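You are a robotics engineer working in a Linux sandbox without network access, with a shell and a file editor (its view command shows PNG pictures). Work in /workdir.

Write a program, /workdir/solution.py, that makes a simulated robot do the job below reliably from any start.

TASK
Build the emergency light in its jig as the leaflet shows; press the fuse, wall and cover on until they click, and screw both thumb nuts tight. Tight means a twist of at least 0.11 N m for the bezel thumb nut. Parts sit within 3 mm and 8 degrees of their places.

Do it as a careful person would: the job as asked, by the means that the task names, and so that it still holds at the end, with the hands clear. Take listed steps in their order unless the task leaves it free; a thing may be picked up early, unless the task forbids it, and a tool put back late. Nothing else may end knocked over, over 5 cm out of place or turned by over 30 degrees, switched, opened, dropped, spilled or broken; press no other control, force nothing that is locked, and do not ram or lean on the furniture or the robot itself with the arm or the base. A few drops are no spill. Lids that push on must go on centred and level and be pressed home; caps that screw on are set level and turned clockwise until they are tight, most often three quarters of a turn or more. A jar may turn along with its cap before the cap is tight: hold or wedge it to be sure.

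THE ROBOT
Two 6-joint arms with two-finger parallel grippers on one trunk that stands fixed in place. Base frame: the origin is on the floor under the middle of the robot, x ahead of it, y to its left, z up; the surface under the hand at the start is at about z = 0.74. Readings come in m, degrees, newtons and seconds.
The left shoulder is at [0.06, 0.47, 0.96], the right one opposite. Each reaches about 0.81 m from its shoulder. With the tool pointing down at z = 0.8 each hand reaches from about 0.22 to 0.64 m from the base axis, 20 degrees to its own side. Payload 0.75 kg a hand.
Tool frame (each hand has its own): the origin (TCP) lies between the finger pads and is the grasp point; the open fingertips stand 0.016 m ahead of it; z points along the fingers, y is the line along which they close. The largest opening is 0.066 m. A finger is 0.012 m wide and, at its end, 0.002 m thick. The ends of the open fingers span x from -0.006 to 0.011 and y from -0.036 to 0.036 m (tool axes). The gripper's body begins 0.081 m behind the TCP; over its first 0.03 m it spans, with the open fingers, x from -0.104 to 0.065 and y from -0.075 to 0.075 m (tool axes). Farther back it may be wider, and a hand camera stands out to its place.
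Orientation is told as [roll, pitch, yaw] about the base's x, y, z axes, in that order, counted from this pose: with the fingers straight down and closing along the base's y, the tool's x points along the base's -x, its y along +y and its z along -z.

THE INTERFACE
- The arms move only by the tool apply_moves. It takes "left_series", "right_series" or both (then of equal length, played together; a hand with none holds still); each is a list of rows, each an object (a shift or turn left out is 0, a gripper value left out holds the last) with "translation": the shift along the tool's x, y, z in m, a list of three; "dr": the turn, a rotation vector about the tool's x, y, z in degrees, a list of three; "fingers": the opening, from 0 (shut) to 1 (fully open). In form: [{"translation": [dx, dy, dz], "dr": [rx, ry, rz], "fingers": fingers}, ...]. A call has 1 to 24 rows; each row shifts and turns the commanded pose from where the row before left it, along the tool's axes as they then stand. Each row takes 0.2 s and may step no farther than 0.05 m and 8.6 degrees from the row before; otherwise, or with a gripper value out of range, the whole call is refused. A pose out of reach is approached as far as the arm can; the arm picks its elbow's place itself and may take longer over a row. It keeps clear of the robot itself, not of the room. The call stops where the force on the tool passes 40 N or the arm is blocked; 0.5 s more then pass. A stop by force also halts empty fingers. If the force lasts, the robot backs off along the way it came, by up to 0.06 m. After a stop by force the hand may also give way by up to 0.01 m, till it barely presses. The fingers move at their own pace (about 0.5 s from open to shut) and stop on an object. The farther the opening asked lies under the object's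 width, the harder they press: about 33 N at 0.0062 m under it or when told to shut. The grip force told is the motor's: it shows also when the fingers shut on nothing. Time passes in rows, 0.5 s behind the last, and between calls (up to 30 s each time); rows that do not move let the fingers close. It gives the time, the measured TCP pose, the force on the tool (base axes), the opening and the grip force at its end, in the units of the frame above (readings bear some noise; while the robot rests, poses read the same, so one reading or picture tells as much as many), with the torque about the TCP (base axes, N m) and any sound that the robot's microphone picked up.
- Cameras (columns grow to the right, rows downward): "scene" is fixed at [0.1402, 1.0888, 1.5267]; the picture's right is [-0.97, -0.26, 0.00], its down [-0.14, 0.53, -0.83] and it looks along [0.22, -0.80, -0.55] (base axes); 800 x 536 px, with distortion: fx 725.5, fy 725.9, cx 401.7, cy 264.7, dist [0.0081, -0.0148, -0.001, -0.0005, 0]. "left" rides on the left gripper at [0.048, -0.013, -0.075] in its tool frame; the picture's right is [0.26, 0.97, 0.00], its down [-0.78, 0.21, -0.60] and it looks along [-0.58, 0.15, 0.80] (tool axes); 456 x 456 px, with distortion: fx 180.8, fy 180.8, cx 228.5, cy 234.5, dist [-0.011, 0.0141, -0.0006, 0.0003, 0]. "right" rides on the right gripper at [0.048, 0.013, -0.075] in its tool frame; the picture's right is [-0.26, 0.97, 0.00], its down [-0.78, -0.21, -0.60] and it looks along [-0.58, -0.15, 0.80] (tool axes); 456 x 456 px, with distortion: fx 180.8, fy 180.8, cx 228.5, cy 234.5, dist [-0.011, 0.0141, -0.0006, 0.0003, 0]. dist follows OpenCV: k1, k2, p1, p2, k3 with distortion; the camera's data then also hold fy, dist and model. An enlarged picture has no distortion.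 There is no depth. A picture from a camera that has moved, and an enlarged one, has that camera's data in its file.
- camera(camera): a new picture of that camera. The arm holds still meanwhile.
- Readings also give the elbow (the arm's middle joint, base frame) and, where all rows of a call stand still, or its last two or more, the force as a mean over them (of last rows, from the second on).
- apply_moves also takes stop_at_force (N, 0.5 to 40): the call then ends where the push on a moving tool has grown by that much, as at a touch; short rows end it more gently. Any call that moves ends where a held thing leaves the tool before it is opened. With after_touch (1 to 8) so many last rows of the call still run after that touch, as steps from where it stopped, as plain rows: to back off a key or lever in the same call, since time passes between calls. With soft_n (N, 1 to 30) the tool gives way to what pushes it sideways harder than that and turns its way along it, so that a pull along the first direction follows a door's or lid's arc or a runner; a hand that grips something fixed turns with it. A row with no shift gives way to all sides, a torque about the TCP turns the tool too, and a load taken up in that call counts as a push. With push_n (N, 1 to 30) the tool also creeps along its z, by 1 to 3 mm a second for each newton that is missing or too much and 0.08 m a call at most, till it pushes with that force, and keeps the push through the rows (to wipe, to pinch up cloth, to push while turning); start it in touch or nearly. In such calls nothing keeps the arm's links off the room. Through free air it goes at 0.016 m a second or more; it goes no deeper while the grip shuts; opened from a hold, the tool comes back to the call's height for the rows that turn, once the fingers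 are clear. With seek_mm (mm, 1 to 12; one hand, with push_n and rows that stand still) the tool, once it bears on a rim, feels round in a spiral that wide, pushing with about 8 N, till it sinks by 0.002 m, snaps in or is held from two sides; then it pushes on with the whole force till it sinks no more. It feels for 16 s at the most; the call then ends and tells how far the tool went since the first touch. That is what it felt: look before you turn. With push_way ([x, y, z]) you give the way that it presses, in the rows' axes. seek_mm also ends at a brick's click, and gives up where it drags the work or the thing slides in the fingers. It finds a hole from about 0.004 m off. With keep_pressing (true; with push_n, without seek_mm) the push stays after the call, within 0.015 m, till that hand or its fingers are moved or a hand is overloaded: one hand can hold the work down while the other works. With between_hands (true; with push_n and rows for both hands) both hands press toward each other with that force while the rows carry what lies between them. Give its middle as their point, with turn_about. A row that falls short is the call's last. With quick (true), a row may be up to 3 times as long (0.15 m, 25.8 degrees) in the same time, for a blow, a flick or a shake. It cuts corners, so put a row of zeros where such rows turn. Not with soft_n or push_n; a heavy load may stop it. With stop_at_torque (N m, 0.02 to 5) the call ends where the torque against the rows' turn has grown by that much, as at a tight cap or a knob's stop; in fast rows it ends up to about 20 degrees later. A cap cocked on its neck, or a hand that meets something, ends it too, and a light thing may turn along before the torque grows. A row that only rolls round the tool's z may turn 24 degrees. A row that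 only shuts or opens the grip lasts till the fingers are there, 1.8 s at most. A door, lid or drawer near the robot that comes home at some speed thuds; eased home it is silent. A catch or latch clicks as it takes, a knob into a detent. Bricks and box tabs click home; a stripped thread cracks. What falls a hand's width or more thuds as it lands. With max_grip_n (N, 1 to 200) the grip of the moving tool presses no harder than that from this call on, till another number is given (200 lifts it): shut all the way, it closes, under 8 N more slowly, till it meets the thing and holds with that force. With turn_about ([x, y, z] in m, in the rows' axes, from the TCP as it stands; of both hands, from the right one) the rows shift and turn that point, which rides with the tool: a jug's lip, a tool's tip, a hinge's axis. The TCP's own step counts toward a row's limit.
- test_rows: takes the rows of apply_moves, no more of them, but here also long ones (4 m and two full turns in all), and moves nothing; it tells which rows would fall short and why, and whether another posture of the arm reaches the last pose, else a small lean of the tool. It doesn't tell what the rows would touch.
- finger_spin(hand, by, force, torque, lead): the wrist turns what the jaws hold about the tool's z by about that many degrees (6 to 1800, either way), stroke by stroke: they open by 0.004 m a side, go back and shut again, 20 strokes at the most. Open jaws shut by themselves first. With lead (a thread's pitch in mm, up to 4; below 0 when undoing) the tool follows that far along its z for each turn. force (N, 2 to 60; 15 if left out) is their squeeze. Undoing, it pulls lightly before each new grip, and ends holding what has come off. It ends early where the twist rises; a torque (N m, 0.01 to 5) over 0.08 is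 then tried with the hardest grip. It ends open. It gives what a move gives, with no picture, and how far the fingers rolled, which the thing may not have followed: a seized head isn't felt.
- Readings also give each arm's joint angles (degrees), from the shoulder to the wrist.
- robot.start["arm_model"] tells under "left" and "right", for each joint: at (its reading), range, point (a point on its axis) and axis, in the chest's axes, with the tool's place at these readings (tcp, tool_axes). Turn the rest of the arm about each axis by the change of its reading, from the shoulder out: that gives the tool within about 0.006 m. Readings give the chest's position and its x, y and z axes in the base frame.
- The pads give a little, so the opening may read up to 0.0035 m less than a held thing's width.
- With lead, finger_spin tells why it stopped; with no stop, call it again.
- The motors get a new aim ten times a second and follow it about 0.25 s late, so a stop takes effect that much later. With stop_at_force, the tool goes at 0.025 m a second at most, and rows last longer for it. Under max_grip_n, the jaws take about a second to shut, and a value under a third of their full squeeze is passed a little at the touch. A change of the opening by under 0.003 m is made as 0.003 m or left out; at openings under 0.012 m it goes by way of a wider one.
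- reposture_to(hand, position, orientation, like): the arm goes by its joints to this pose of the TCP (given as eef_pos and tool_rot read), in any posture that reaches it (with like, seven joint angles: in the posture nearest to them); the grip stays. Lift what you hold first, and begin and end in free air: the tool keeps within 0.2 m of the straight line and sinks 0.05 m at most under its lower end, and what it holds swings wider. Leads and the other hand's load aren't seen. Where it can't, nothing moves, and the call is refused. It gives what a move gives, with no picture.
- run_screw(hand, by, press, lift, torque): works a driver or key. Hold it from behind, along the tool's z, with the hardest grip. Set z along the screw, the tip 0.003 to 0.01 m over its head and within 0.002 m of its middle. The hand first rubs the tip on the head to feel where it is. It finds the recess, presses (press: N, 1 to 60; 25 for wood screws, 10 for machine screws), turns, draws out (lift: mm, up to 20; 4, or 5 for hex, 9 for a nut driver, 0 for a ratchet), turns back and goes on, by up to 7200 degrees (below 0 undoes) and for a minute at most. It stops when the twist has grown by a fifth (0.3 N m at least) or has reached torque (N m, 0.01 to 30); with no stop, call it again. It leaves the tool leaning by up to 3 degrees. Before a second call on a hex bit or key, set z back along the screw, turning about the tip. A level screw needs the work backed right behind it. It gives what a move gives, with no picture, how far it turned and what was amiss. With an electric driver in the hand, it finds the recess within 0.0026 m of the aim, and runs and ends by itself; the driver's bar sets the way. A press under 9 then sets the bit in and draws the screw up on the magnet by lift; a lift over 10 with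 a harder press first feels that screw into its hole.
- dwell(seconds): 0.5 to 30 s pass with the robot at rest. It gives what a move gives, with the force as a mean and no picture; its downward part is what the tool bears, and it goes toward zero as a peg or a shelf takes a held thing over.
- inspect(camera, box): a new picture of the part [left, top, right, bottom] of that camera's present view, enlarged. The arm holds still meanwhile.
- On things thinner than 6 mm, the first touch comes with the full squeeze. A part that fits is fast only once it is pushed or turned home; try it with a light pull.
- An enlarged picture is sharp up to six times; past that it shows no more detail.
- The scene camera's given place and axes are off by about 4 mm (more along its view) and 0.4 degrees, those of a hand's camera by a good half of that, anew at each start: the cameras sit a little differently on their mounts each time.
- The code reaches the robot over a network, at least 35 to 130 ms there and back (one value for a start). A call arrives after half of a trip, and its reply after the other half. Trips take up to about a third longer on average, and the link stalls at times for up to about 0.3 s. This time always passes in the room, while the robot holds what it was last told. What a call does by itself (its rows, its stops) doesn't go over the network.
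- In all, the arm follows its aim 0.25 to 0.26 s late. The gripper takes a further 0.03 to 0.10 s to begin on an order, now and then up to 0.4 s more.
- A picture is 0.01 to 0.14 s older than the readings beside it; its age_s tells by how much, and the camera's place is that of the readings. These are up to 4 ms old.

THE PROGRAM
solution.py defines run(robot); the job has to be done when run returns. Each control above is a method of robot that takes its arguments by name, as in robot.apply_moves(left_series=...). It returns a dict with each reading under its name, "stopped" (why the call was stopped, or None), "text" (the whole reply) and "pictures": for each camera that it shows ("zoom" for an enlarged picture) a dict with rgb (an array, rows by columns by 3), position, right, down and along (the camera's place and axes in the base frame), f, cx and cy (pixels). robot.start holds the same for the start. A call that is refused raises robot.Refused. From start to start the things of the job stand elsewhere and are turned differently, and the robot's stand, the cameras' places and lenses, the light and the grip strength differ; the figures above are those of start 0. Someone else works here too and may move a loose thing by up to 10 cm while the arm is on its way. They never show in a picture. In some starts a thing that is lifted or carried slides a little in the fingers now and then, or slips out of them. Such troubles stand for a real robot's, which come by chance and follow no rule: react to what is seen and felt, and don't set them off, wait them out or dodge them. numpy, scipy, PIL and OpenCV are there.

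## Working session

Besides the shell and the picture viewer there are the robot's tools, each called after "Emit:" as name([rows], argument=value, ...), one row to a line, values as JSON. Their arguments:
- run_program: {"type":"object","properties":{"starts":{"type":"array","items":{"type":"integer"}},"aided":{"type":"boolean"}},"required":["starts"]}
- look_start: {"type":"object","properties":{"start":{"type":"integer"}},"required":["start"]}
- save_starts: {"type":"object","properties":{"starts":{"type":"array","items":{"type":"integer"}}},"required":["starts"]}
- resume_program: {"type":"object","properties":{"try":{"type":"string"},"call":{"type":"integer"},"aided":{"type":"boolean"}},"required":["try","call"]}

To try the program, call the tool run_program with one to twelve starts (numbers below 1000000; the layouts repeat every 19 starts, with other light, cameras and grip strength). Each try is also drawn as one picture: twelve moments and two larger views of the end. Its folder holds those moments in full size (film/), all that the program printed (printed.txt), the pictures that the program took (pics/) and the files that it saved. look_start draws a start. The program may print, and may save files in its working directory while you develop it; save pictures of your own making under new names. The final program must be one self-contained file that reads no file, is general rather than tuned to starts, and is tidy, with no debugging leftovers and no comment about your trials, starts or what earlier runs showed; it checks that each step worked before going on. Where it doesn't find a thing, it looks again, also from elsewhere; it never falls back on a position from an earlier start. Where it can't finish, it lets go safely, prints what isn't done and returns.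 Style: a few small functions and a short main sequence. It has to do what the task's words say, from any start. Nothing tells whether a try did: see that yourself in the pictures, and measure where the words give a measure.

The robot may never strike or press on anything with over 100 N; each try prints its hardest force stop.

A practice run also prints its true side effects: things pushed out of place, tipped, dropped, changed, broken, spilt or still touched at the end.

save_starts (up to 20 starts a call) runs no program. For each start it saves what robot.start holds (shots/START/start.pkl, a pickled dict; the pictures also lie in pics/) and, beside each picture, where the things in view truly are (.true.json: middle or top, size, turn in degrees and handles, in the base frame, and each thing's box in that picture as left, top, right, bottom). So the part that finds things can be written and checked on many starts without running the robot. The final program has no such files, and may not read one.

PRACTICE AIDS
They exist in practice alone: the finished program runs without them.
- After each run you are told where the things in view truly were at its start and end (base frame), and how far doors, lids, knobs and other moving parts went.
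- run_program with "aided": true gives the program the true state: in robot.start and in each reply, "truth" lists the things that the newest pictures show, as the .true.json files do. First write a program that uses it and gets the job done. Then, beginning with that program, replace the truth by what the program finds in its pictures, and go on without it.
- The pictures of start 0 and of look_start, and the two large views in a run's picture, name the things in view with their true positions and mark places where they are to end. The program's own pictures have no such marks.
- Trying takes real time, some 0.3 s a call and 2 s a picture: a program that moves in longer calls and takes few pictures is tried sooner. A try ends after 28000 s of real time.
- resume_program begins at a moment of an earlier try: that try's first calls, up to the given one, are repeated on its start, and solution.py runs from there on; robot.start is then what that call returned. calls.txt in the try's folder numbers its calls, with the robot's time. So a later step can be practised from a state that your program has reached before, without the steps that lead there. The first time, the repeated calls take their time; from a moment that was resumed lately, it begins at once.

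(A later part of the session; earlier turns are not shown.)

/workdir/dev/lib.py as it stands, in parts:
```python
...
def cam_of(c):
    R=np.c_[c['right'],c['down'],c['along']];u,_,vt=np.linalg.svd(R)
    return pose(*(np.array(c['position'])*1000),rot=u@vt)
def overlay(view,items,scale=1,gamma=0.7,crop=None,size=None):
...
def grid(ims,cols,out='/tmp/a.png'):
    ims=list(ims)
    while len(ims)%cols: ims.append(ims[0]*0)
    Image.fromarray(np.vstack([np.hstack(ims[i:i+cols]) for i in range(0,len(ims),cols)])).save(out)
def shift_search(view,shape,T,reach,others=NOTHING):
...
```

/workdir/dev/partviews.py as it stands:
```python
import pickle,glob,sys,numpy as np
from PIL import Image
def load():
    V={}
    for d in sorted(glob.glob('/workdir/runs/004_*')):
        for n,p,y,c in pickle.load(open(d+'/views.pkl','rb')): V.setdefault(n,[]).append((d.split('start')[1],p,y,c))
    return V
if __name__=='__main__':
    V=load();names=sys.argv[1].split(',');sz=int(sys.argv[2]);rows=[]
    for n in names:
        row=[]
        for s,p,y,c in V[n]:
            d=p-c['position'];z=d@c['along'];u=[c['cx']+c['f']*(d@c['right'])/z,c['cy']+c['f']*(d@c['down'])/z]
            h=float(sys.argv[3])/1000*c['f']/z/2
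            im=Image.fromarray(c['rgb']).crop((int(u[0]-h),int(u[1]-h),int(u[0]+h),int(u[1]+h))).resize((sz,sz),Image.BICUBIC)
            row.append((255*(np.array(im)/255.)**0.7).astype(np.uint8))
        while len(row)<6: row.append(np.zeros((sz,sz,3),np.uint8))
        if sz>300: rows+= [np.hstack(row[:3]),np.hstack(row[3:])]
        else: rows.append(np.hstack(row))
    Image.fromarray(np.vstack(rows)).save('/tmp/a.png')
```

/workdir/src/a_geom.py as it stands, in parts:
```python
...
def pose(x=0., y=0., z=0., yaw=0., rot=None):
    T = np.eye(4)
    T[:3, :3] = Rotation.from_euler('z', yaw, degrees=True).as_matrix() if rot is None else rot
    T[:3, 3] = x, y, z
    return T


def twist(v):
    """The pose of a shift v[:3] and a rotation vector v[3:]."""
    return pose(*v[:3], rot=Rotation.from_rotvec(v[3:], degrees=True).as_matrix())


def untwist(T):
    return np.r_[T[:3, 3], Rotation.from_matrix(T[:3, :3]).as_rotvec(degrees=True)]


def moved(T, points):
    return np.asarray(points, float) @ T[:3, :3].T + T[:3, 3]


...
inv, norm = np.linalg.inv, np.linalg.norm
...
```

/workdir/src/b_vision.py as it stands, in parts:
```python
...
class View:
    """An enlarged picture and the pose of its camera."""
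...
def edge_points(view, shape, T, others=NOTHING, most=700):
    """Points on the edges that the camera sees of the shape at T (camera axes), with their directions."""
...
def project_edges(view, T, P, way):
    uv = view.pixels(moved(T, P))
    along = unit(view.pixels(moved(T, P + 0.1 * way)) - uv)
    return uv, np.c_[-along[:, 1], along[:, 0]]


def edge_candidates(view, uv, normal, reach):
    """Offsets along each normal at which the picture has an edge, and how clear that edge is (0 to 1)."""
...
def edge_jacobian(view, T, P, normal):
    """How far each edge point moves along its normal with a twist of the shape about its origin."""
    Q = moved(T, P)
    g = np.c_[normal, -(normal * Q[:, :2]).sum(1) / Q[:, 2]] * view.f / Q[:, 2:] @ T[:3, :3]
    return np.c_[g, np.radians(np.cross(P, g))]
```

View /workdir/start0/pics/000_scene.png

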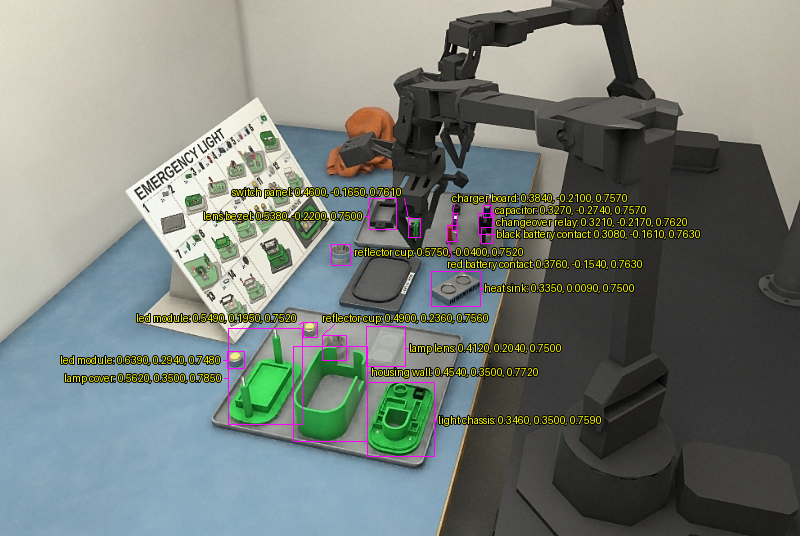

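```bash
cd /workdir; cat dev/bundle.py; cat dev/jigs.py; export OMP_NUM_THREADS=1 OPENBLAS_NUM_THREADS=1; cat > dev/an1.py <<'E'
exec(open('/workdir/dev/lib.py').read())
out,start,logs=pickle.load(open('/workdir/runs/006_start4/data.pkl','rb'))
print(len(out),{h:len(l) for h,l in logs.items()})
print(start['arm_model']['left'])
for h in logs:
    print(h)
    pq=None
    for l in logs[h][:60]:
        tag,cmd,qc,read,q,qr,F,M,t=l
        if pq is not None and tag!='rest': print(tag[:2],'dqc',np.round(qc-pq,2),'err',np.round(qr-qc,2),'F',np.round(F,1))
        pq=qc
E
timeout 100 python dev/an1.py
```

```text
exec(open('/workdir/dev/lib.py').read());exec(open('/workdir/dev/pm.py').read())
import partviews,os
def locate(shape,P):
    a=shape.edges[:,0];d=shape.edges[:,1]-a;L=(d*d).sum(1)+1e-12
    t=np.clip((P@d.T-(a*d).sum(1))/L,0,1)
    e=(P*P).sum(1)[:,None]-2*P@a.T+(a*a).sum(1)-2*t*(P@d.T-(a*d).sum(1))+t*t*L
    k=e.argmin(1);return k,t[np.arange(len(P)),k]
def bundle(fn,p0,obs,sched,fixed=(),prior=1.5):
    keys=[k for k in p0 if k not in fixed];p=dict(p0);K=len(keys)
    for sig in sched:
        sh=fn(p);dE=[(fn(dict(p,**{k:p[k]+.001})).edges-sh.edges)/.001 for k in keys]
        D=[]
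        for o in obs:
            v,T=o['v'],o['T'];P,w=edge_points(v,sh,T,o.get('others',NOTHING),most=600)
            uv,n=project_edges(v,T,P,w);ppm=v.f/moved(T,P)[:,2].mean()
            s=max(.8,sig*ppm);off,st=edge_candidates(v,uv,n,int(3*s+2))
            J=edge_jacobian(v,T,P,n);k,t=locate(sh,P)
            Jp=np.array([((d[k,0]*(1-t[:,None])+d[k,1]*t[:,None])*J[:,:3]).sum(1) for d in dE]).reshape(K,len(P)).T
            D.append((np.c_[J,Jp],off,st,s))
        x=np.zeros(6*len(obs)+K)
        for it in range(8):
            H=np.zeros((len(x),)*2);g=np.zeros(len(x))
            for i,(o,(J,off,st,s)) in enumerate(zip(obs,D)):
                ix=np.r_[6*i:6*i+6,len(x)-K:len(x)];r=off-(J@x[ix])[:,None]
                w=st*np.exp(-r*r/2/s/s);o['q']=w.max(1).mean();w=w/(w.sum(1,keepdims=True)+.2)
                W=w.sum(1)/s/s/5;H[np.ix_(ix,ix)]+=(J.T*W)@J;g[ix]+=J.T@((w*r).sum(1)/s/s/5)
                ray=unit(o['T'][:3,:3].T@o['T'][:3,3]);I=np.zeros((6,6));I[:3,:3]=np.eye(3)/30**2+np.outer(ray,ray)/o.get('sd',5)**2;I[3:,3:]=np.diag(1/np.array(o.get('sr',[.6,.6,3]))**2)
                H[6*i:6*i+6,6*i:6*i+6]+=I;g[6*i:6*i+6]-=I@(untwist(inv(o['T0'])@o['T'])+x[6*i:6*i+6])
            for j,k in enumerate(keys):
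                j+=len(x)-K;H[j,j]+=1/prior**2;g[j]-=(p[k]+x[j]-p0[k])/prior**2
            x+=np.linalg.solve(H,g)
        for i,o in enumerate(obs): o['T']=o['T']@twist(x[6*i:6*i+6])
        for j,k in enumerate(keys): p[k]+=x[len(x)-K+j]
    sd=np.sqrt(np.diag(inv(H)))[len(x)-K:]
    return p,dict(zip(keys,sd))
def scene_obs(n,sh):
    obs=[]
    for s,p,y,c in partviews.load()[n]:
        v=View(c,cam_of(c));z=740 if n=='jig' else 744
        hh={'heat sink':10,'lamp lens':6.3,'reflector cup2':12,'led module':8}.get(n)
        if hh: z=740 if p[2]*1e3-hh<742 else 744
        T=inv(v.camera)@pose(p[0]*1e3,p[1]*1e3,z,y)@pose(*OFF.get(n,(0,0)))
        best=max((shift_search(v,sh,T@pose(yaw=a),180 if n=='jig' else 70) for a in(range(-10,11,2) if n=='jig' else[0])),key=lambda t:t[1])
        obs.append(dict(v=v,T=best[0],T0=best[0],sd=15 if n=='jig' else 5))
    return obs
if __name__=='__main__':
    res=pickle.load(open('params.pkl','rb')) if os.path.exists('params.pkl') else {}
    ims=[];size=int(sys.argv[2]);pick=[int(a) for a in sys.argv[3].split(',')]
    for n in sys.argv[1].split(','):
        fn,p0=M[n];obs=scene_obs(n,fn(p0))
        p,sd=bundle(fn,p0,obs,[1.5,1.2,1,.8,.6,.5,.4,.3,.3,.25,.2,.2])
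        print(n,'q',np.array([o['q'] for o in obs]),' '.join(f"{k}={p[k]:.2f}"+('?' if sd[k]>.25 else '') for k in p))
        res[n]=p
        ims+=[overlay(obs[i]['v'],[(fn(p),obs[i]['T'])],crop=1.15,size=size) for i in pick]
    grid(ims,1560//size);pickle.dump(res,open('params.pkl','wb'))
exec(open('/workdir/dev/bundle.py').read().split("if __name__")[0])
res=pickle.load(open('params.pkl','rb'))
sh=jig(dict(res['jig'],h=11,H=15.5))
TR={};ims=[]
for s in range(19):
    d=pickle.load(open(f'/workdir/shots/{s}/start.pkl','rb'));seen={}
    for c in ['scene','left','right']:
        for t in json.load(open(f'/workdir/shots/{s}/pics/000_{c}.true.json'))['things']: seen[(t['name'],tuple(t['centre']))]=t
    TR[s]=list(seen.values());ch=[t for t in TR[s] if t['name']=='light chassis'][0]['centre']
    S=0;xs=np.arange(380,600,1.5);ys=np.arange(-200,100,1.5);yaws=range(-110,-69,2)
    X,Y=np.meshgrid(xs,ys);out=[]
    for cn in ['scene','left','right']:
        c=d['pictures'][cn];v=View(c,cam_of(c))
        gx=cv2.Sobel(v.tone,-1,1,0)/4;gy=cv2.Sobel(v.tone,-1,0,1)/4
        a=(gx*gx-gy*gy).sum(2);b=(2*gx*gy).sum(2);m=(gx*gx+gy*gy).sum(2);m=m+8*np.median(m);G=np.dstack([a/m,b/m])
        best=(0,)
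        for y in yaws:
            T=inv(v.camera)@pose(470,-30,740,y);P,w=edge_points(v,sh,T,most=60)
            if len(P)<20: continue
            uv,n=project_edges(v,T,P,w);Pw=moved(pose(0,0,740,y),P);S=0
            for q,nn in zip(Pw,n):
                u=v.pixels(moved(inv(v.camera),np.dstack([X+q[0],Y+q[1],0*X+q[2]]))).astype(np.float32)
                S=S+cv2.remap(G,u,None,1)@np.float32([nn[0]**2-nn[1]**2,2*nn[0]*nn[1]])
            k=S.argmax();best=max(best,(round(float(S.max()/len(P)),2),X.flat[k],Y.flat[k],y))
        out.append(best)
    b=out[0] if out[0][0]>0.3 else max(out)
    J=pose(b[1],b[2],0,b[3]);L=np.array([60,470]);R=np.array([60,-470]);f=lambda x,S:round(norm(moved(J,[x,0,0])[:2]-S))
    print(s,[tuple(float(x) for x in o) for o in out],'ch',ch[:2],'L',f(0,L),'R',f(0,R),'studs',f(-56,L),f(56,R),flush=True)
    TR[s]={'things':TR[s],'jig':b[1:]}
pickle.dump(TR,open('layouts.pkl','wb'))
for n in('reflector cup','led module','heat sink','lamp lens','lens bezel','lamp cover','switch panel'):
    print(n,[[(round(norm(np.array(t['centre'][:2])*1e3-(R if n in('lens bezel','switch panel') else L)))) for t in TR[s]['things'] if t['name']==n] for s in TR])
82 {'left': 95, 'right': 96}
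{'at': [26.74, 10.99, 0.0, 88.5, 0.1, 81.44, 26.61], 'range': [[-175.0, 175.0], [-104.0, 70.0], [0.0, 0.0], [2.0, 178.0], [-175.0, 175.0], [-105.0, 126.0], [-175.0, 175.0]], 'point': [[0.06, 0.47, -0.0481], [0.06, 0.47, 0.0], [0.06, 0.47, 0.0], [0.1633, 0.418, 0.2831], [0.3395, 0.3292, 0.2502], [0.4276, 0.2848, 0.2337], [0.426, 0.2854, 0.1289]], 'axis': [[0.0, 0.0, -1.0], [0.4499, 0.8931, 0.0], [0.0, 0.0, 0.0], [0.4499, 0.8931, 0.0], [-0.8808, 0.4438, 0.1649], [0.4497, 0.8932, -0.0017], [0.0153, -0.0058, 0.9999]], 'slides': [False, False, False, False, False, False, False], 'tcp': [0.4246, 0.286, 0.0339], 'tool_axes': [[-0.9999, 0.0011, 0.0145], [0.0011, 1.0, 0.0057], [-0.0145, 0.0058, -0.9999]]}
left
vi dqc [-17.05  -3.2   11.71   9.72  -8.91  90.84] err [ 0.1   0.22 -0.19  0.07 -0.08 -0.39] F [ 7.9 -2.5 -0.6]
vi dqc [  17.83    8.14   -3.82   -6.43   -8.54 -118.96] err [-0.29 -0.21  0.25  0.11  0.04 -0.17] F [-4.5  4.4  1.2]
sm dqc [ 0.13 -0.12  0.12 -0.13  0.03  0.21] err [-0.36 -0.05  0.04  0.25  0.06 -0.42] F [-3.2  3.3  1. ]
sm dqc [ 0.04  0.26 -0.33 -0.03  0.15 -0.05] err [-0.4  -0.26  0.34  0.28 -0.11 -0.37] F [-4.9  4.9  1.5]
sm dqc [ 0.37  0.03 -0.11  0.02 -0.06  0.45] err [-0.35 -0.3   0.39  0.29 -0.09 -0.52] F [-5.   4.4 -0.3]
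sm dqc [-0.4   0.26  0.18  0.19 -0.32 -0.46] err [ 0.03 -0.38  0.22  0.12  0.04 -0.1 ] F [-4.3  2.5  2.9]
sm dqc [ 0.03 -0.29 -0.05 -0.19  0.09  0.12] err [ 0.06  0.02  0.17  0.13 -0.24 -0.14] F [-0.4  0.4 -0.5]
sm dqc [ 0.   -0.01  0.02 -0.28  0.24 -0.16] err [ 0.04  0.03  0.14  0.36 -0.38 -0.06] F [-2.1  1.8 -1. ]
sm dqc [ 0.41  0.    0.54 -0.09 -0.45  1.24] err [-0.36 -0.07 -0.38  0.19  0.16 -0.49] F [ 1.7 -0.9  2.5]
sm dqc [ 0.08 -0.48 -0.16  0.39  0.53 -0.21] err [-0.1   0.51 -0.24 -0.25 -0.24  0.08] F [ 3.5 -2.3 -3.3]
sm dqc [-0.45  0.78 -1.22 -0.01  0.66 -0.16] err [ 0.06 -0.38  0.51 -0.17 -0.39 -0.08] F [-5.2  3.7 -2.3]
sm dqc [-0.31 -0.67  1.16  0.24 -0.71 -1.26] err [-0.02  0.37 -0.41 -0.16  0.09  0.01] F [ 5.5 -4.2 -1.2]
sm dqc [ 1.15  0.1  -0.1  -0.64  0.07  1.62] err [-0.17  0.25 -0.3  -0.31  0.07 -0.06] F [ 3.9 -3.1 -0.5]
sm dqc [-1.04  0.4  -0.27  0.45 -0.32 -1.33] err [ 0.48 -0.13 -0.04 -0.77  0.24  0.79] F [-2.9  1.9  2.5]
sm dqc [-0.58 -0.2   0.37  0.19 -0.21 -1.09] err [ 0.57  0.06 -0.4  -0.87  0.25  1.12] F [ 3.2 -3.   1.4]
sm dqc [ 0.52 -0.26 -0.2  -0.01  0.5   0.86] err [ 0.12  0.28 -0.13 -0.35 -0.17  0.27] F [-0.5 -0.7 -2.3]
vi dqc [-3.13 -3.41 -7.44 -3.36 15.51 57.19] err [ 0.27  0.55  0.69 -0.03 -0.44  0.02] F [ 0.8 -0.3 -6.9]
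vi dqc [  0.33  15.13 -21.37   1.24  20.4  -23.  ] err [-0.15 -0.6   0.89 -0.21 -0.68  0.12] F [-6.4  5.  -1.1]
vi dqc [ 24.13   0.54  11.19 -16.87 -10.15 -43.07] err [-0.19 -0.15 -0.68 -0.06  0.35  0.39] F [ 0.7 -1.8  3.4]
vi dqc [-25.72 -11.37  14.97  15.64 -19.33  81.89] err [ 0.39  0.55 -0.46 -0.28  0.12 -0.09] F [ 6.5 -5.1 -2. ]
vi dqc [ 24.54  30.35 -44.48 -11.27 -12.93 -21.56] err [ 0.26 -0.61  0.77 -0.75  0.72  0.88] F [-6.4  8.8  0.4]
vi dqc [-12.6    5.26  -8.63  38.92  12.4  -82.96] err [-0.03 -0.29  0.52 -0.73 -0.23  0.07] F [-9.6  9.2 -0.3]
vi dqc [  6.69  17.55 -36.21 -27.66  36.61 200.05] err [-0.15  0.26 -0.52 -0.13  0.41 -0.29] F [-14.4  15.8  -1.7]
sm dqc [ 0.03  0.15 -0.45 -0.13  0.32 -0.05] err [-0.18  0.11 -0.11  0.    0.13 -0.24] F [-12.5  14.2  -0.9]
sm dqc [-0.07 -0.61  1.34  0.18 -0.97 -0.1 ] err [-0.12  0.74 -1.51 -0.18  1.13 -0.04] F [-11.9  13.4  -0.2]
sm dqc [ 0.12  0.65 -1.36 -0.12  0.85  0.26] err [-0.26  0.34 -0.6   0.01  0.55 -0.22] F [-14.   16.2  -1.8]
sm dqc [-0.34  0.25 -0.33  0.22  0.01 -0.49] err [ 0.11  0.65 -1.3  -0.21  1.01  0.31] F [-10.8  13.1  -0.6]
sm dqc [ 0.26 -3.17  5.86 -0.33 -3.12  0.69] err [-0.14  2.07 -1.17 -0.18  0.67 -0.45] F [ 15.8 -19.6  -0.8]
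sm dqc [ 0.05  2.01 -3.24 -0.81  1.34 -0.63] err [-0.17  0.37 -0.67 -0.09  0.46 -0.09] F [-7.5  9.3  1.2]
sm dqc [ 0.16 -0.66  0.72  0.79  0.12  0.56] err [-0.1   0.93 -1.17 -0.73  0.37  0.07] F [ 3.1 -3.6  0.5]
sm dqc [-0.04  0.44 -1.19  0.39  0.82  0.09] err [-0.06  0.52  0.06 -0.68 -0.27  0.05] F [-3.2  4.2 -2. ]
sm dqc [-0.14  1.12 -1.74 -0.33  0.67 -0.45] err [ 0.07  0.47 -0.92 -0.14  0.62 -0.12] F [-12.9  15.2  -1.4]
sm dqc [ 0.12  0.13 -0.09 -0.01  0.08  0.24] err [-0.06  0.6  -1.36 -0.12  0.94 -0.37] F [-9.2 11.2  0.9]
sm dqc [-0.68  0.34 -1.34 -0.46  0.82 -0.48] err [ 0.12  0.19 -0.05 -0.17  0.2   0.11] F [-11.6  14.9  -2. ]
sm dqc [ 0.78 -0.82  2.37  0.28 -1.42  0.38] err [-0.06  1.05 -1.23 -0.42  0.67 -0.15] F [  8.  -10.9   1.9]
sm dqc [-0.17  3.59 -6.71 -0.02  4.41  0.01] err [ 0.12 -0.65  1.28 -0.43 -0.78  0.02] F [-13.5  17.3  -0.9]
sm dqc [-0.43 -3.42  7.5   0.53 -5.4  -0.64] err [ 0.05  2.41 -1.54 -0.42  1.03  0.19] F [ 17.3 -20.7  -0.9]
vi dqc [   7.14  -25.73   37.42   -9.37  -32.73 -115.02] err [ 0.01  1.66 -0.72 -0.45  0.68  0.64] F [  8.2 -15.3  -1.1]
vi dqc [ -8.69   2.05   7.91  24.56 -14.62 -53.92] err [ 0.05 -0.55 -0.05 -1.25  0.18  1.04] F [ 1.8 -1.5  2.9]
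vi dqc [  1.93  23.83 -46.59 -15.37  48.56 169.4 ] err [-0.24  0.21 -0.31 -0.07  0.18 -0.21] F [-11.1  13.6  -0.6]
vi dqc [ -31.75  -35.38   61.24   11.67  -14.8  -276.59] err [ 0.09  1.19 -0.72 -0.14  0.39  0.32] F [11.2 -3.7 -2.9]
vi dqc [ -5.62  -8.33   3.71  -3.58  -4.18 209.67] err [ 0.1   0.71 -0.21  0.35  0.17 -0.47] F [ 8.2 -1.5 -2.4]
vi dqc [  8.28   2.66   7.9   -8.07 -12.78  16.23] err [-0.17 -0.5  -0.56  0.49  0.57 -0.24] F [2.  0.  4.1]
right
vi dqc [ 16.    66.21 -75.65   0.02   9.4   61.7 ] err [ 0.06 -0.03 -0.11  0.4   0.03 -0.36] F [-13.8 -13.9  -0.7]
vi dqc [  8.69  -9.18  18.99 -11.13 -17.55 -36.33] err [ 0.02  1.62 -0.72  0.38  0.39  0.11] F [10.5 15.8 -2.2]
vi dqc [  -7.15    3.16   -6.38   21.11    3.42 -109.16] err [ 0.13 -0.23  0.1   0.01  0.23  0.03] F [-11.5 -12.8  -1.6]
sm dqc [ 0.24 -1.34  1.71  0.34 -0.42 -0.68] err [-0.1   1.13 -0.19 -0.08  0.14  0.32] F [12.3 13.1  0.4]
sm dqc [-0.16  1.2  -1.43 -0.45  0.41  0.7 ] err [0.06 0.01 0.23 0.4  0.23 0.15] F [-10.   -9.1  -0.7]
sm dqc [ 0.    0.12 -0.23  0.02 -0.    0.21] err [ 0.08 -0.08 -0.13  0.34  0.44 -0.03] F [-10.5 -12.4  -1. ]
sm dqc [-0.18  0.24 -0.37  0.19  0.28 -0.28] err [ 0.25  0.1  -0.66  0.14  0.65  0.24] F [ -9.6 -11.1  -0.8]
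sm dqc [ 0.43 -0.69  1.42 -0.18 -1.23 -0.13] err [-0.13  0.84 -0.94  0.06  0.81  0.28] F [6.6 8.  1.8]
sm dqc [-0.57  1.71 -2.56 -0.41  1.28 -0.14] err [ 0.21 -0.11 -0.22  0.38  0.55 -0.07] F [ -9.6 -11.   -0.2]
sm dqc [ 0.31 -1.37  1.89  0.64 -0.53  0.21] err [-0.15  1.31 -0.86 -0.24  0.59 -0.07] F [12.7 11.5 -1.4]
sm dqc [ 0.15 -0.39  0.66 -0.09  0.    0.22] err [-0.13  1.64 -0.86  0.07  0.4  -0.08] F [12.3 13.2 -1.9]
sm dqc [-0.2   0.07 -0.94  0.07  0.53 -0.5 ] err [0.09 1.51 0.02 0.07 0.28 0.03] F [-0.2 -0.1 -4.9]
sm dqc [-0.11  0.12  0.54  0.04 -0.73  0.02] err [ 0.21  1.36 -0.54  0.02  0.55  0.13] F [ 6.6  7.7 -1.9]
sm dqc [ 0.17  0.58 -1.23 -0.26  0.82  0.48] err [ 0.04  0.8   0.63  0.27 -0.24 -0.24] F [ 0.6 -0.1 -2.8]
sm dqc [-0.33 -0.61  1.23  0.5  -1.02 -0.56] err [ 0.33  1.38 -0.71 -0.21  0.77  0.3 ] F [ 1.6  2.2 -2.8]
sm dqc [ 0.52  1.36 -3.26 -0.82  2.38  1.63] err [-0.23  0.09 -0.2   0.27  0.23 -0.06] F [-11.  -13.   -1.7]
sm dqc [ 0.27 -1.63  4.44  0.53 -3.49 -0.97] err [-0.1   1.66 -1.4  -0.21  0.95  0.29] F [12.2 13.  -1.2]
vi dqc [  3.71   9.45 -19.54 -10.18  18.13 -22.67] err [-0.15 -0.04 -0.23  0.49  0.16  0.  ] F [-12.5 -15.7  -1.6]
vi dqc [ -4.33  -8.46  14.85   9.6  -12.59  18.39] err [ 0.17  1.96 -1.32 -0.09  0.84 -0.01] F [14.9 17.  -0.5]
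vi dqc [ 19.4   -1.3   -0.14 -31.64   8.18 -29.85] err [ 0.09  1.49 -0.43  0.34 -0.09  0.14] F [ 6.8 15.  -2.2]
vi dqc [-17.93   5.43  -4.03  22.13  -1.99 209.49] err [ 0.2  -0.02 -0.43 -0.03  0.59 -0.25] F [-7.  -7.5  1. ]
vi dqc [   2.46    2.42   -4.72    4.18    2.99 -221.25] err [-0.26  0.25 -0.8   0.16  0.76  0.18] F [-4.4 -7.4 -0.2]
vi dqc [ -5.13 -12.48  12.19   4.96  -8.1   48.83] err [ 0.11  1.89 -1.28 -0.07  0.81 -0.24] F [14.8 14.9  0.8]
vi dqc [-18.97 -14.29  27.27  -9.23  -5.26 -48.74] err [-0.39  1.5  -1.17  0.88  0.72 -0.38] F [12.1  6.8 -1.6]
sm dqc [-0.34 -0.12 -0.03 -0.09 -0.06 -0.68] err [-0.03  1.58 -1.05  0.64  0.79 -0.07] F [ 9.5  4.8 -2.8]
sm dqc [ 0.37  0.61 -0.92 -0.09  0.33  0.62] err [-0.39  0.91 -0.17  0.73  0.56 -0.69] F [-3.1 -1.  -5. ]
sm dqc [-0.52 -1.09  2.51  0.76 -1.37 -1.09] err [ 0.05  1.46 -0.75  0.38  0.6   0.08] F [11.7  7.6 -1.7]
sm dqc [-0.79 -0.17 -0.65  0.32  1.04 -0.16] err [-0.06  1.38 -0.01  0.54 -0.07 -0.42] F [ 5.   2.5 -5.3]
sm dqc [ 1.07  0.8  -0.88 -0.91 -0.14  1.  ] err [-0.18  0.47  0.19  0.69  0.4  -0.32] F [-3.8 -2.8 -3. ]
sm dqc [ 0.23 -0.15  0.27  0.    0.01  0.23] err [-0.18  0.6  -0.12  0.62  0.24 -0.19] F [ 4.6  2.6 -0.5]
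sm dqc [-0.06  0.17 -0.37  0.04  0.15  0.02] err [-0.12  0.37  0.33  0.59 -0.03 -0.21] F [-4.1 -2.7 -3.4]
sm dqc [-0.07  0.36 -0.33  0.01  0.33 -0.01] err [-0.03  0.07  0.    0.58  0.23 -0.27] F [-7.8 -5.  -1.5]
sm dqc [ 0.09 -0.98  1.15  0.57 -1.14 -0.47] err [-0.14  1.04 -0.75  0.51  0.58 -0.57] F [ 9.   4.4 -0.3]
sm dqc [ 0.31  1.17 -1.46 -1.41  0.7   1.24] err [-0.34 -0.11  0.04  0.71  0.12 -0.63] F [-9.8 -6.1 -0.6]
sm dqc [-0.47  0.04  0.03  1.16  0.09 -1.47] err [ 0.09 -0.08 -0.22  0.24  0.5  -0.11] F [-10.1  -5.3  -1.4]
sm dqc [ 0.15 -0.88  0.9  -0.39 -0.01  0.84] err [-0.05  0.89 -0.84  0.56  0.54 -0.53] F [7.6 3.8 0.6]
sm dqc [-0.04  0.41 -0.66 -0.16  0.23 -0.05] err [-0.04  0.45 -0.14  0.73  0.3  -0.52] F [-7.7 -3.6 -3.2]
sm dqc [ 0.05  0.4   0.54 -0.66 -0.57 -0.05] err [-0.06  0.02 -0.44  0.59  0.33 -0.2 ] F [-0.9 -0.1  1.9]
vi dqc [-15.09  -3.3    9.73  15.97  -8.4  193.04] err [ 0.12  1.46 -0.59  0.49  0.59 -0.62] F [ 8.1  1.  -3.3]
vi dqc [ 18.59   5.56  -7.08 -32.61   4.25   3.09] err [ 0.01 -0.32  0.42  1.08 -0.22 -0.38] F [-9.1 -5.2  0. ]
vi dqc [ -7.78   6.49  -9.51  17.54   2.05 -74.01] err [ 0.16 -0.19  0.31  0.28 -0.01  0.13] F [-10.7  -5.6   1.1]
vi dqc [  -2.67    0.17   -9.83    7.49   19.23 -165.41] err [ 0.07  0.06 -0.09  0.39  0.33  0.11] F [-12.3  -3.6  -1.6]
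vi dqc [ -6.93 -22.39  44.95  18.61 -46.73  79.48] err [ 0.3   1.35 -0.57  0.63  0.72 -0.57] F [10.4  3.2 -3. ]
vi dqc [  6.23  16.43 -28.59 -26.08  26.73 144.13] err [-0.34 -0.29  0.42  1.2  -0.15 -0.68] F [-10.2  -3.9  -0.2]
```

```bash
cd /workdir; export OMP_NUM_THREADS=1 OPENBLAS_NUM_THREADS=1; cat > dev/an2.py <<'E'
exec(open('/workdir/dev/lib.py').read())
out,start,logs=pickle.load(open('/workdir/runs/006_start4/data.pkl','rb'))
def fit(v,sh,T,sched=(3,2,1.5,1,.7,.5,.4,.3,.25)):
    for sig in sched:
        P,w=edge_points(v,sh,T,most=500)
        if len(P)<30: return T,0,None
        uv,n=project_edges(v,T,P,w);ppm=v.f/moved(T,P)[:,2].mean();s=max(.7,sig*ppm)
        off,st=edge_candidates(v,uv,n,int(3*s+2));J=edge_jacobian(v,T,P,n);x=np.zeros(6)
        for it in range(6):
            r=off-(J@x)[:,None];w=st*np.exp(-r*r/2/s/s);q=w.max(1).mean();w=w/(w.sum(1,keepdims=True)+.2)
            H=(J.T*w.sum(1))@J/s/s/5;x+=np.linalg.solve(H+np.diag([.01]*3+[.05]*3),J.T@((w*r).sum(1)/s/s/5))
        T=T@twist(x)
    return T,q,H
res=[];ims=[];t0=time.time()
for i,(h,n,W,pic,l,lp) in enumerate(out):
    v=View(pic,cam_of(pic));sh=SHAPES[n];best=None
    for a in(-6,-3,0,3,6):
        T=inv(v.camera)@W@pose(yaw=a)
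        try: T,s=shift_search(v,sh,T,70)
        except Exception as e: continue
        T,q,H=fit(v,sh,T)
        if best is None or q>best[1]: best=(T,q,H)
    res.append((h,n,W,v.camera,best[0],best[1],best[2],l,lp))
    print(i,h,n,'q %.2f'%best[1],untwist(inv(W)@v.camera@best[0]))
    if i%4==0: ims.append(cv2.resize(overlay(v,[(sh,best[0])]),(300,300)))
print(time.time()-t0)
pickle.dump(res,open('/workdir/dev/an2.pkl','wb'));grid(ims[:20],5)
E
timeout 500 python dev/an2.py
```

```text
0 left chassis q 0.51 [-8.28  3.8   3.73  2.1   1.63 -5.39]
1 left chassis q 0.58 [-3.14 -0.3   1.19  2.5   1.97 -5.64]
2 left chassis q 0.55 [-7.53  2.97  3.32  2.39  1.14 -5.94]
3 left chassis q 0.55 [-7.51  3.02  3.28  2.4   1.11 -5.95]
4 left chassis q 0.56 [-7.39  3.19  3.23  2.41  1.15 -5.96]
5 left chassis q 0.56 [-7.07  3.21  3.42  2.4   1.14 -5.96]
6 left chassis q 0.56 [-7.55  3.04  3.25  2.36  1.15 -5.92]
7 left chassis q 0.56 [-7.46  2.82  3.38  2.28  1.17 -5.94]
8 left chassis q 0.54 [-5.46  1.75  3.03  1.93  1.38 -5.5 ]
9 left chassis q 0.55 [-8.96  5.9   2.92  2.63  0.68 -5.04]
10 left chassis q 0.60 [ 1.65 11.56  8.78  1.02 -0.14 -5.85]
11 left chassis q 0.50 [-2.64 -1.    2.95  1.64  1.23 -5.82]
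12 left jig q 0.75 [ 5.99 -9.04  5.35  3.5   1.98 -5.03]
13 left jig q 0.68 [-3.37 -1.39 -2.66  4.59  1.52 -4.26]
14 left jig q 0.78 [11.9  -0.04  3.28  3.5   0.43 -4.1 ]
15 left jig q 0.77 [11.84 -0.07  3.23  3.44  0.4  -4.09]
16 left jig q 0.78 [11.99 -0.09  3.01  3.4   0.35 -4.06]
17 left jig q 0.78 [12.03 -0.61  3.22  3.5   0.45 -4.18]
18 left jig q 0.77 [11.93  0.11  3.13  3.48  0.39 -4.09]
19 left jig q 0.78 [12.14 -0.14  3.06  3.36  0.4  -4.01]
20 left jig q 0.77 [ 5.42 -5.92  6.76  3.39  1.83 -4.74]
21 left jig q 0.70 [-0.46 -5.02  0.58  4.5   1.62 -4.71]
22 left jig q 0.78 [12.14 -0.18  2.95  3.42  0.38 -4.15]
23 left wall q 0.83 [-9.71  8.44 -0.3   2.23  1.45 -5.08]
24 left wall q 0.73 [-5.3  -0.29  0.95  2.07  2.09 -4.96]
25 left wall q 0.76 [ 0.65 -0.19  3.28  1.88  1.76 -5.53]
26 left wall q 0.52 [-13.1    0.43  -1.84   2.79   4.2   -4.9 ]
27 left wall q 0.77 [-5.27 -1.14  3.66  2.08  1.71 -5.47]
28 left wall q 0.84 [-8.37  7.53  5.69  2.42  1.72 -5.37]
29 left wall q 0.75 [-0.52 -1.56  2.37  2.05  1.91 -5.57]
30 left wall q 0.74 [-0.23 -1.42  2.39  2.1   1.92 -5.6 ]
31 left wall q 0.76 [-0.18 -1.79  2.53  2.06  1.89 -5.61]
32 left wall q 0.76 [-0.25 -1.59  2.25  2.05  1.84 -5.59]
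33 left wall q 0.75 [-0.58 -1.22  2.28  2.15  1.86 -5.58]
34 left wall q 0.76 [-0.27 -1.57  2.25  2.06  1.89 -5.63]
35 left jig q 0.72 [ 0.65 -1.76  4.17  3.88  1.64 -4.42]
36 left jig q 0.77 [12.21  0.19  3.38  3.44  0.38 -4.13]
37 left jig q 0.69 [ 12.2  -10.65   7.11   3.17   1.85  -5.12]
38 left jig q 0.78 [ 4.99 -5.23  4.41  3.62  1.44 -4.33]
39 left jig q 0.77 [12.13 -0.41  3.18  3.49  0.41 -4.15]
40 left jig q 0.73 [-3.84  3.3  -4.28  4.01  1.15 -3.63]
41 right jig q 0.70 [ 7.24  8.45 -4.11  4.96 -4.49 -2.08]
42 right jig q 0.62 [ 2.86  5.7   5.47  5.71 -2.48 -0.77]
43 right jig q 0.66 [14.72  8.05 -3.38  4.11 -4.54 -1.48]
44 right jig q 0.64 [14.77  7.58 -3.21  4.05 -4.61 -1.34]
45 right jig q 0.67 [14.93  8.03 -3.16  4.1  -4.54 -1.51]
46 right jig q 0.66 [14.25  7.23 -3.34  4.2  -4.67 -1.39]
47 right jig q 0.65 [14.29  7.13 -3.24  4.15 -4.68 -1.32]
48 right jig q 0.69 [15.01  8.18 -3.28  4.18 -4.57 -1.64]
49 right jig q 0.67 [11.37 14.52  2.66  5.75 -3.97 -2.47]
50 right jig q 0.68 [15.26  9.11 -2.93  4.58 -4.83 -1.74]
51 right jig q 0.51 [-3.13 20.96 17.78  8.97  3.44 -0.68]
52 right jig q 0.67 [ 4.81  8.78 -0.43  5.21 -4.58 -1.67]
53 right jig q 0.67 [10.92 13.77  2.34  5.5  -4.84 -2.  ]
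54 right jig q 0.69 [19.03 12.34 -4.24  4.11 -4.59 -2.02]
55 right bezel q 0.69 [17.55 13.38  2.87  3.32 -5.65 -0.18]
56 right bezel q 0.70 [17.39 13.29  2.87  3.3  -5.48 -0.18]
57 right bezel q 0.65 [17.82 12.62  2.06  3.46 -6.04 -0.12]
58 right bezel q 0.66 [17.4  13.83  3.38  4.6  -6.62 -0.2 ]
59 right bezel q 0.69 [17.18 14.15  3.27  3.96 -5.87 -0.23]
60 right bezel q 0.67 [17.73 13.76  3.47  4.34 -6.57 -0.24]
61 right bezel q 0.72 [11.05 -4.63 -9.92 -0.84 -5.05  0.69]
62 right bezel q 0.73 [ 2.21 12.24  4.24  5.41 -5.02  0.62]
63 right bezel q 0.63 [10.69  2.47 -0.79  2.53 -5.5  -0.04]
64 right bezel q 0.75 [21.64 11.34 -4.16  2.86 -7.39 -1.09]
65 right bezel q 0.44 [ 12.74  -8.   -12.59   1.96 -10.03   0.06]
66 right bezel q 0.68 [ 9.77  3.16 -4.35  1.87 -4.7   0.28]
67 right bezel q 0.69 [ 14.96  -6.64 -13.09  -1.4   -5.33  -0.16]
68 right bezel q 0.71 [ 4.76 10.51  5.61  3.31 -4.47  0.27]
69 right jig q 0.65 [ 7.79 11.62 -0.95  5.35 -4.25 -2.53]
70 right jig q 0.78 [10.49 13.   -3.79  4.37 -4.33 -1.85]
71 right jig q 0.78 [10.84 12.78 -3.71  4.4  -4.32 -1.85]
72 right jig q 0.78 [11.15 13.35 -4.01  4.38 -4.29 -1.92]
73 right jig q 0.78 [11.22 13.31 -3.57  4.42 -4.32 -1.84]
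74 right jig q 0.77 [11.39 13.99 -3.47  4.39 -4.3  -1.94]
75 right jig q 0.78 [12.32 14.63 -3.5   4.34 -4.27 -2.19]
76 right jig q 0.66 [ 16.29  -1.74 -11.51   2.43  -5.32  -0.  ]
77 right jig q 0.69 [10.71 17.53  3.59  5.75 -4.25 -2.42]
78 right jig q 0.71 [17.58 10.43 -6.55  4.22 -5.58 -1.76]
79 right jig q 0.60 [ 0.22 14.52 12.85  6.09 -1.45 -2.26]
80 right jig q 0.71 [ 8.67 15.05 -1.29  4.75 -4.22 -2.56]
81 right jig q 0.75 [ 9.18  8.88 -5.57  4.29 -4.58 -1.83]
47.833030700683594
```

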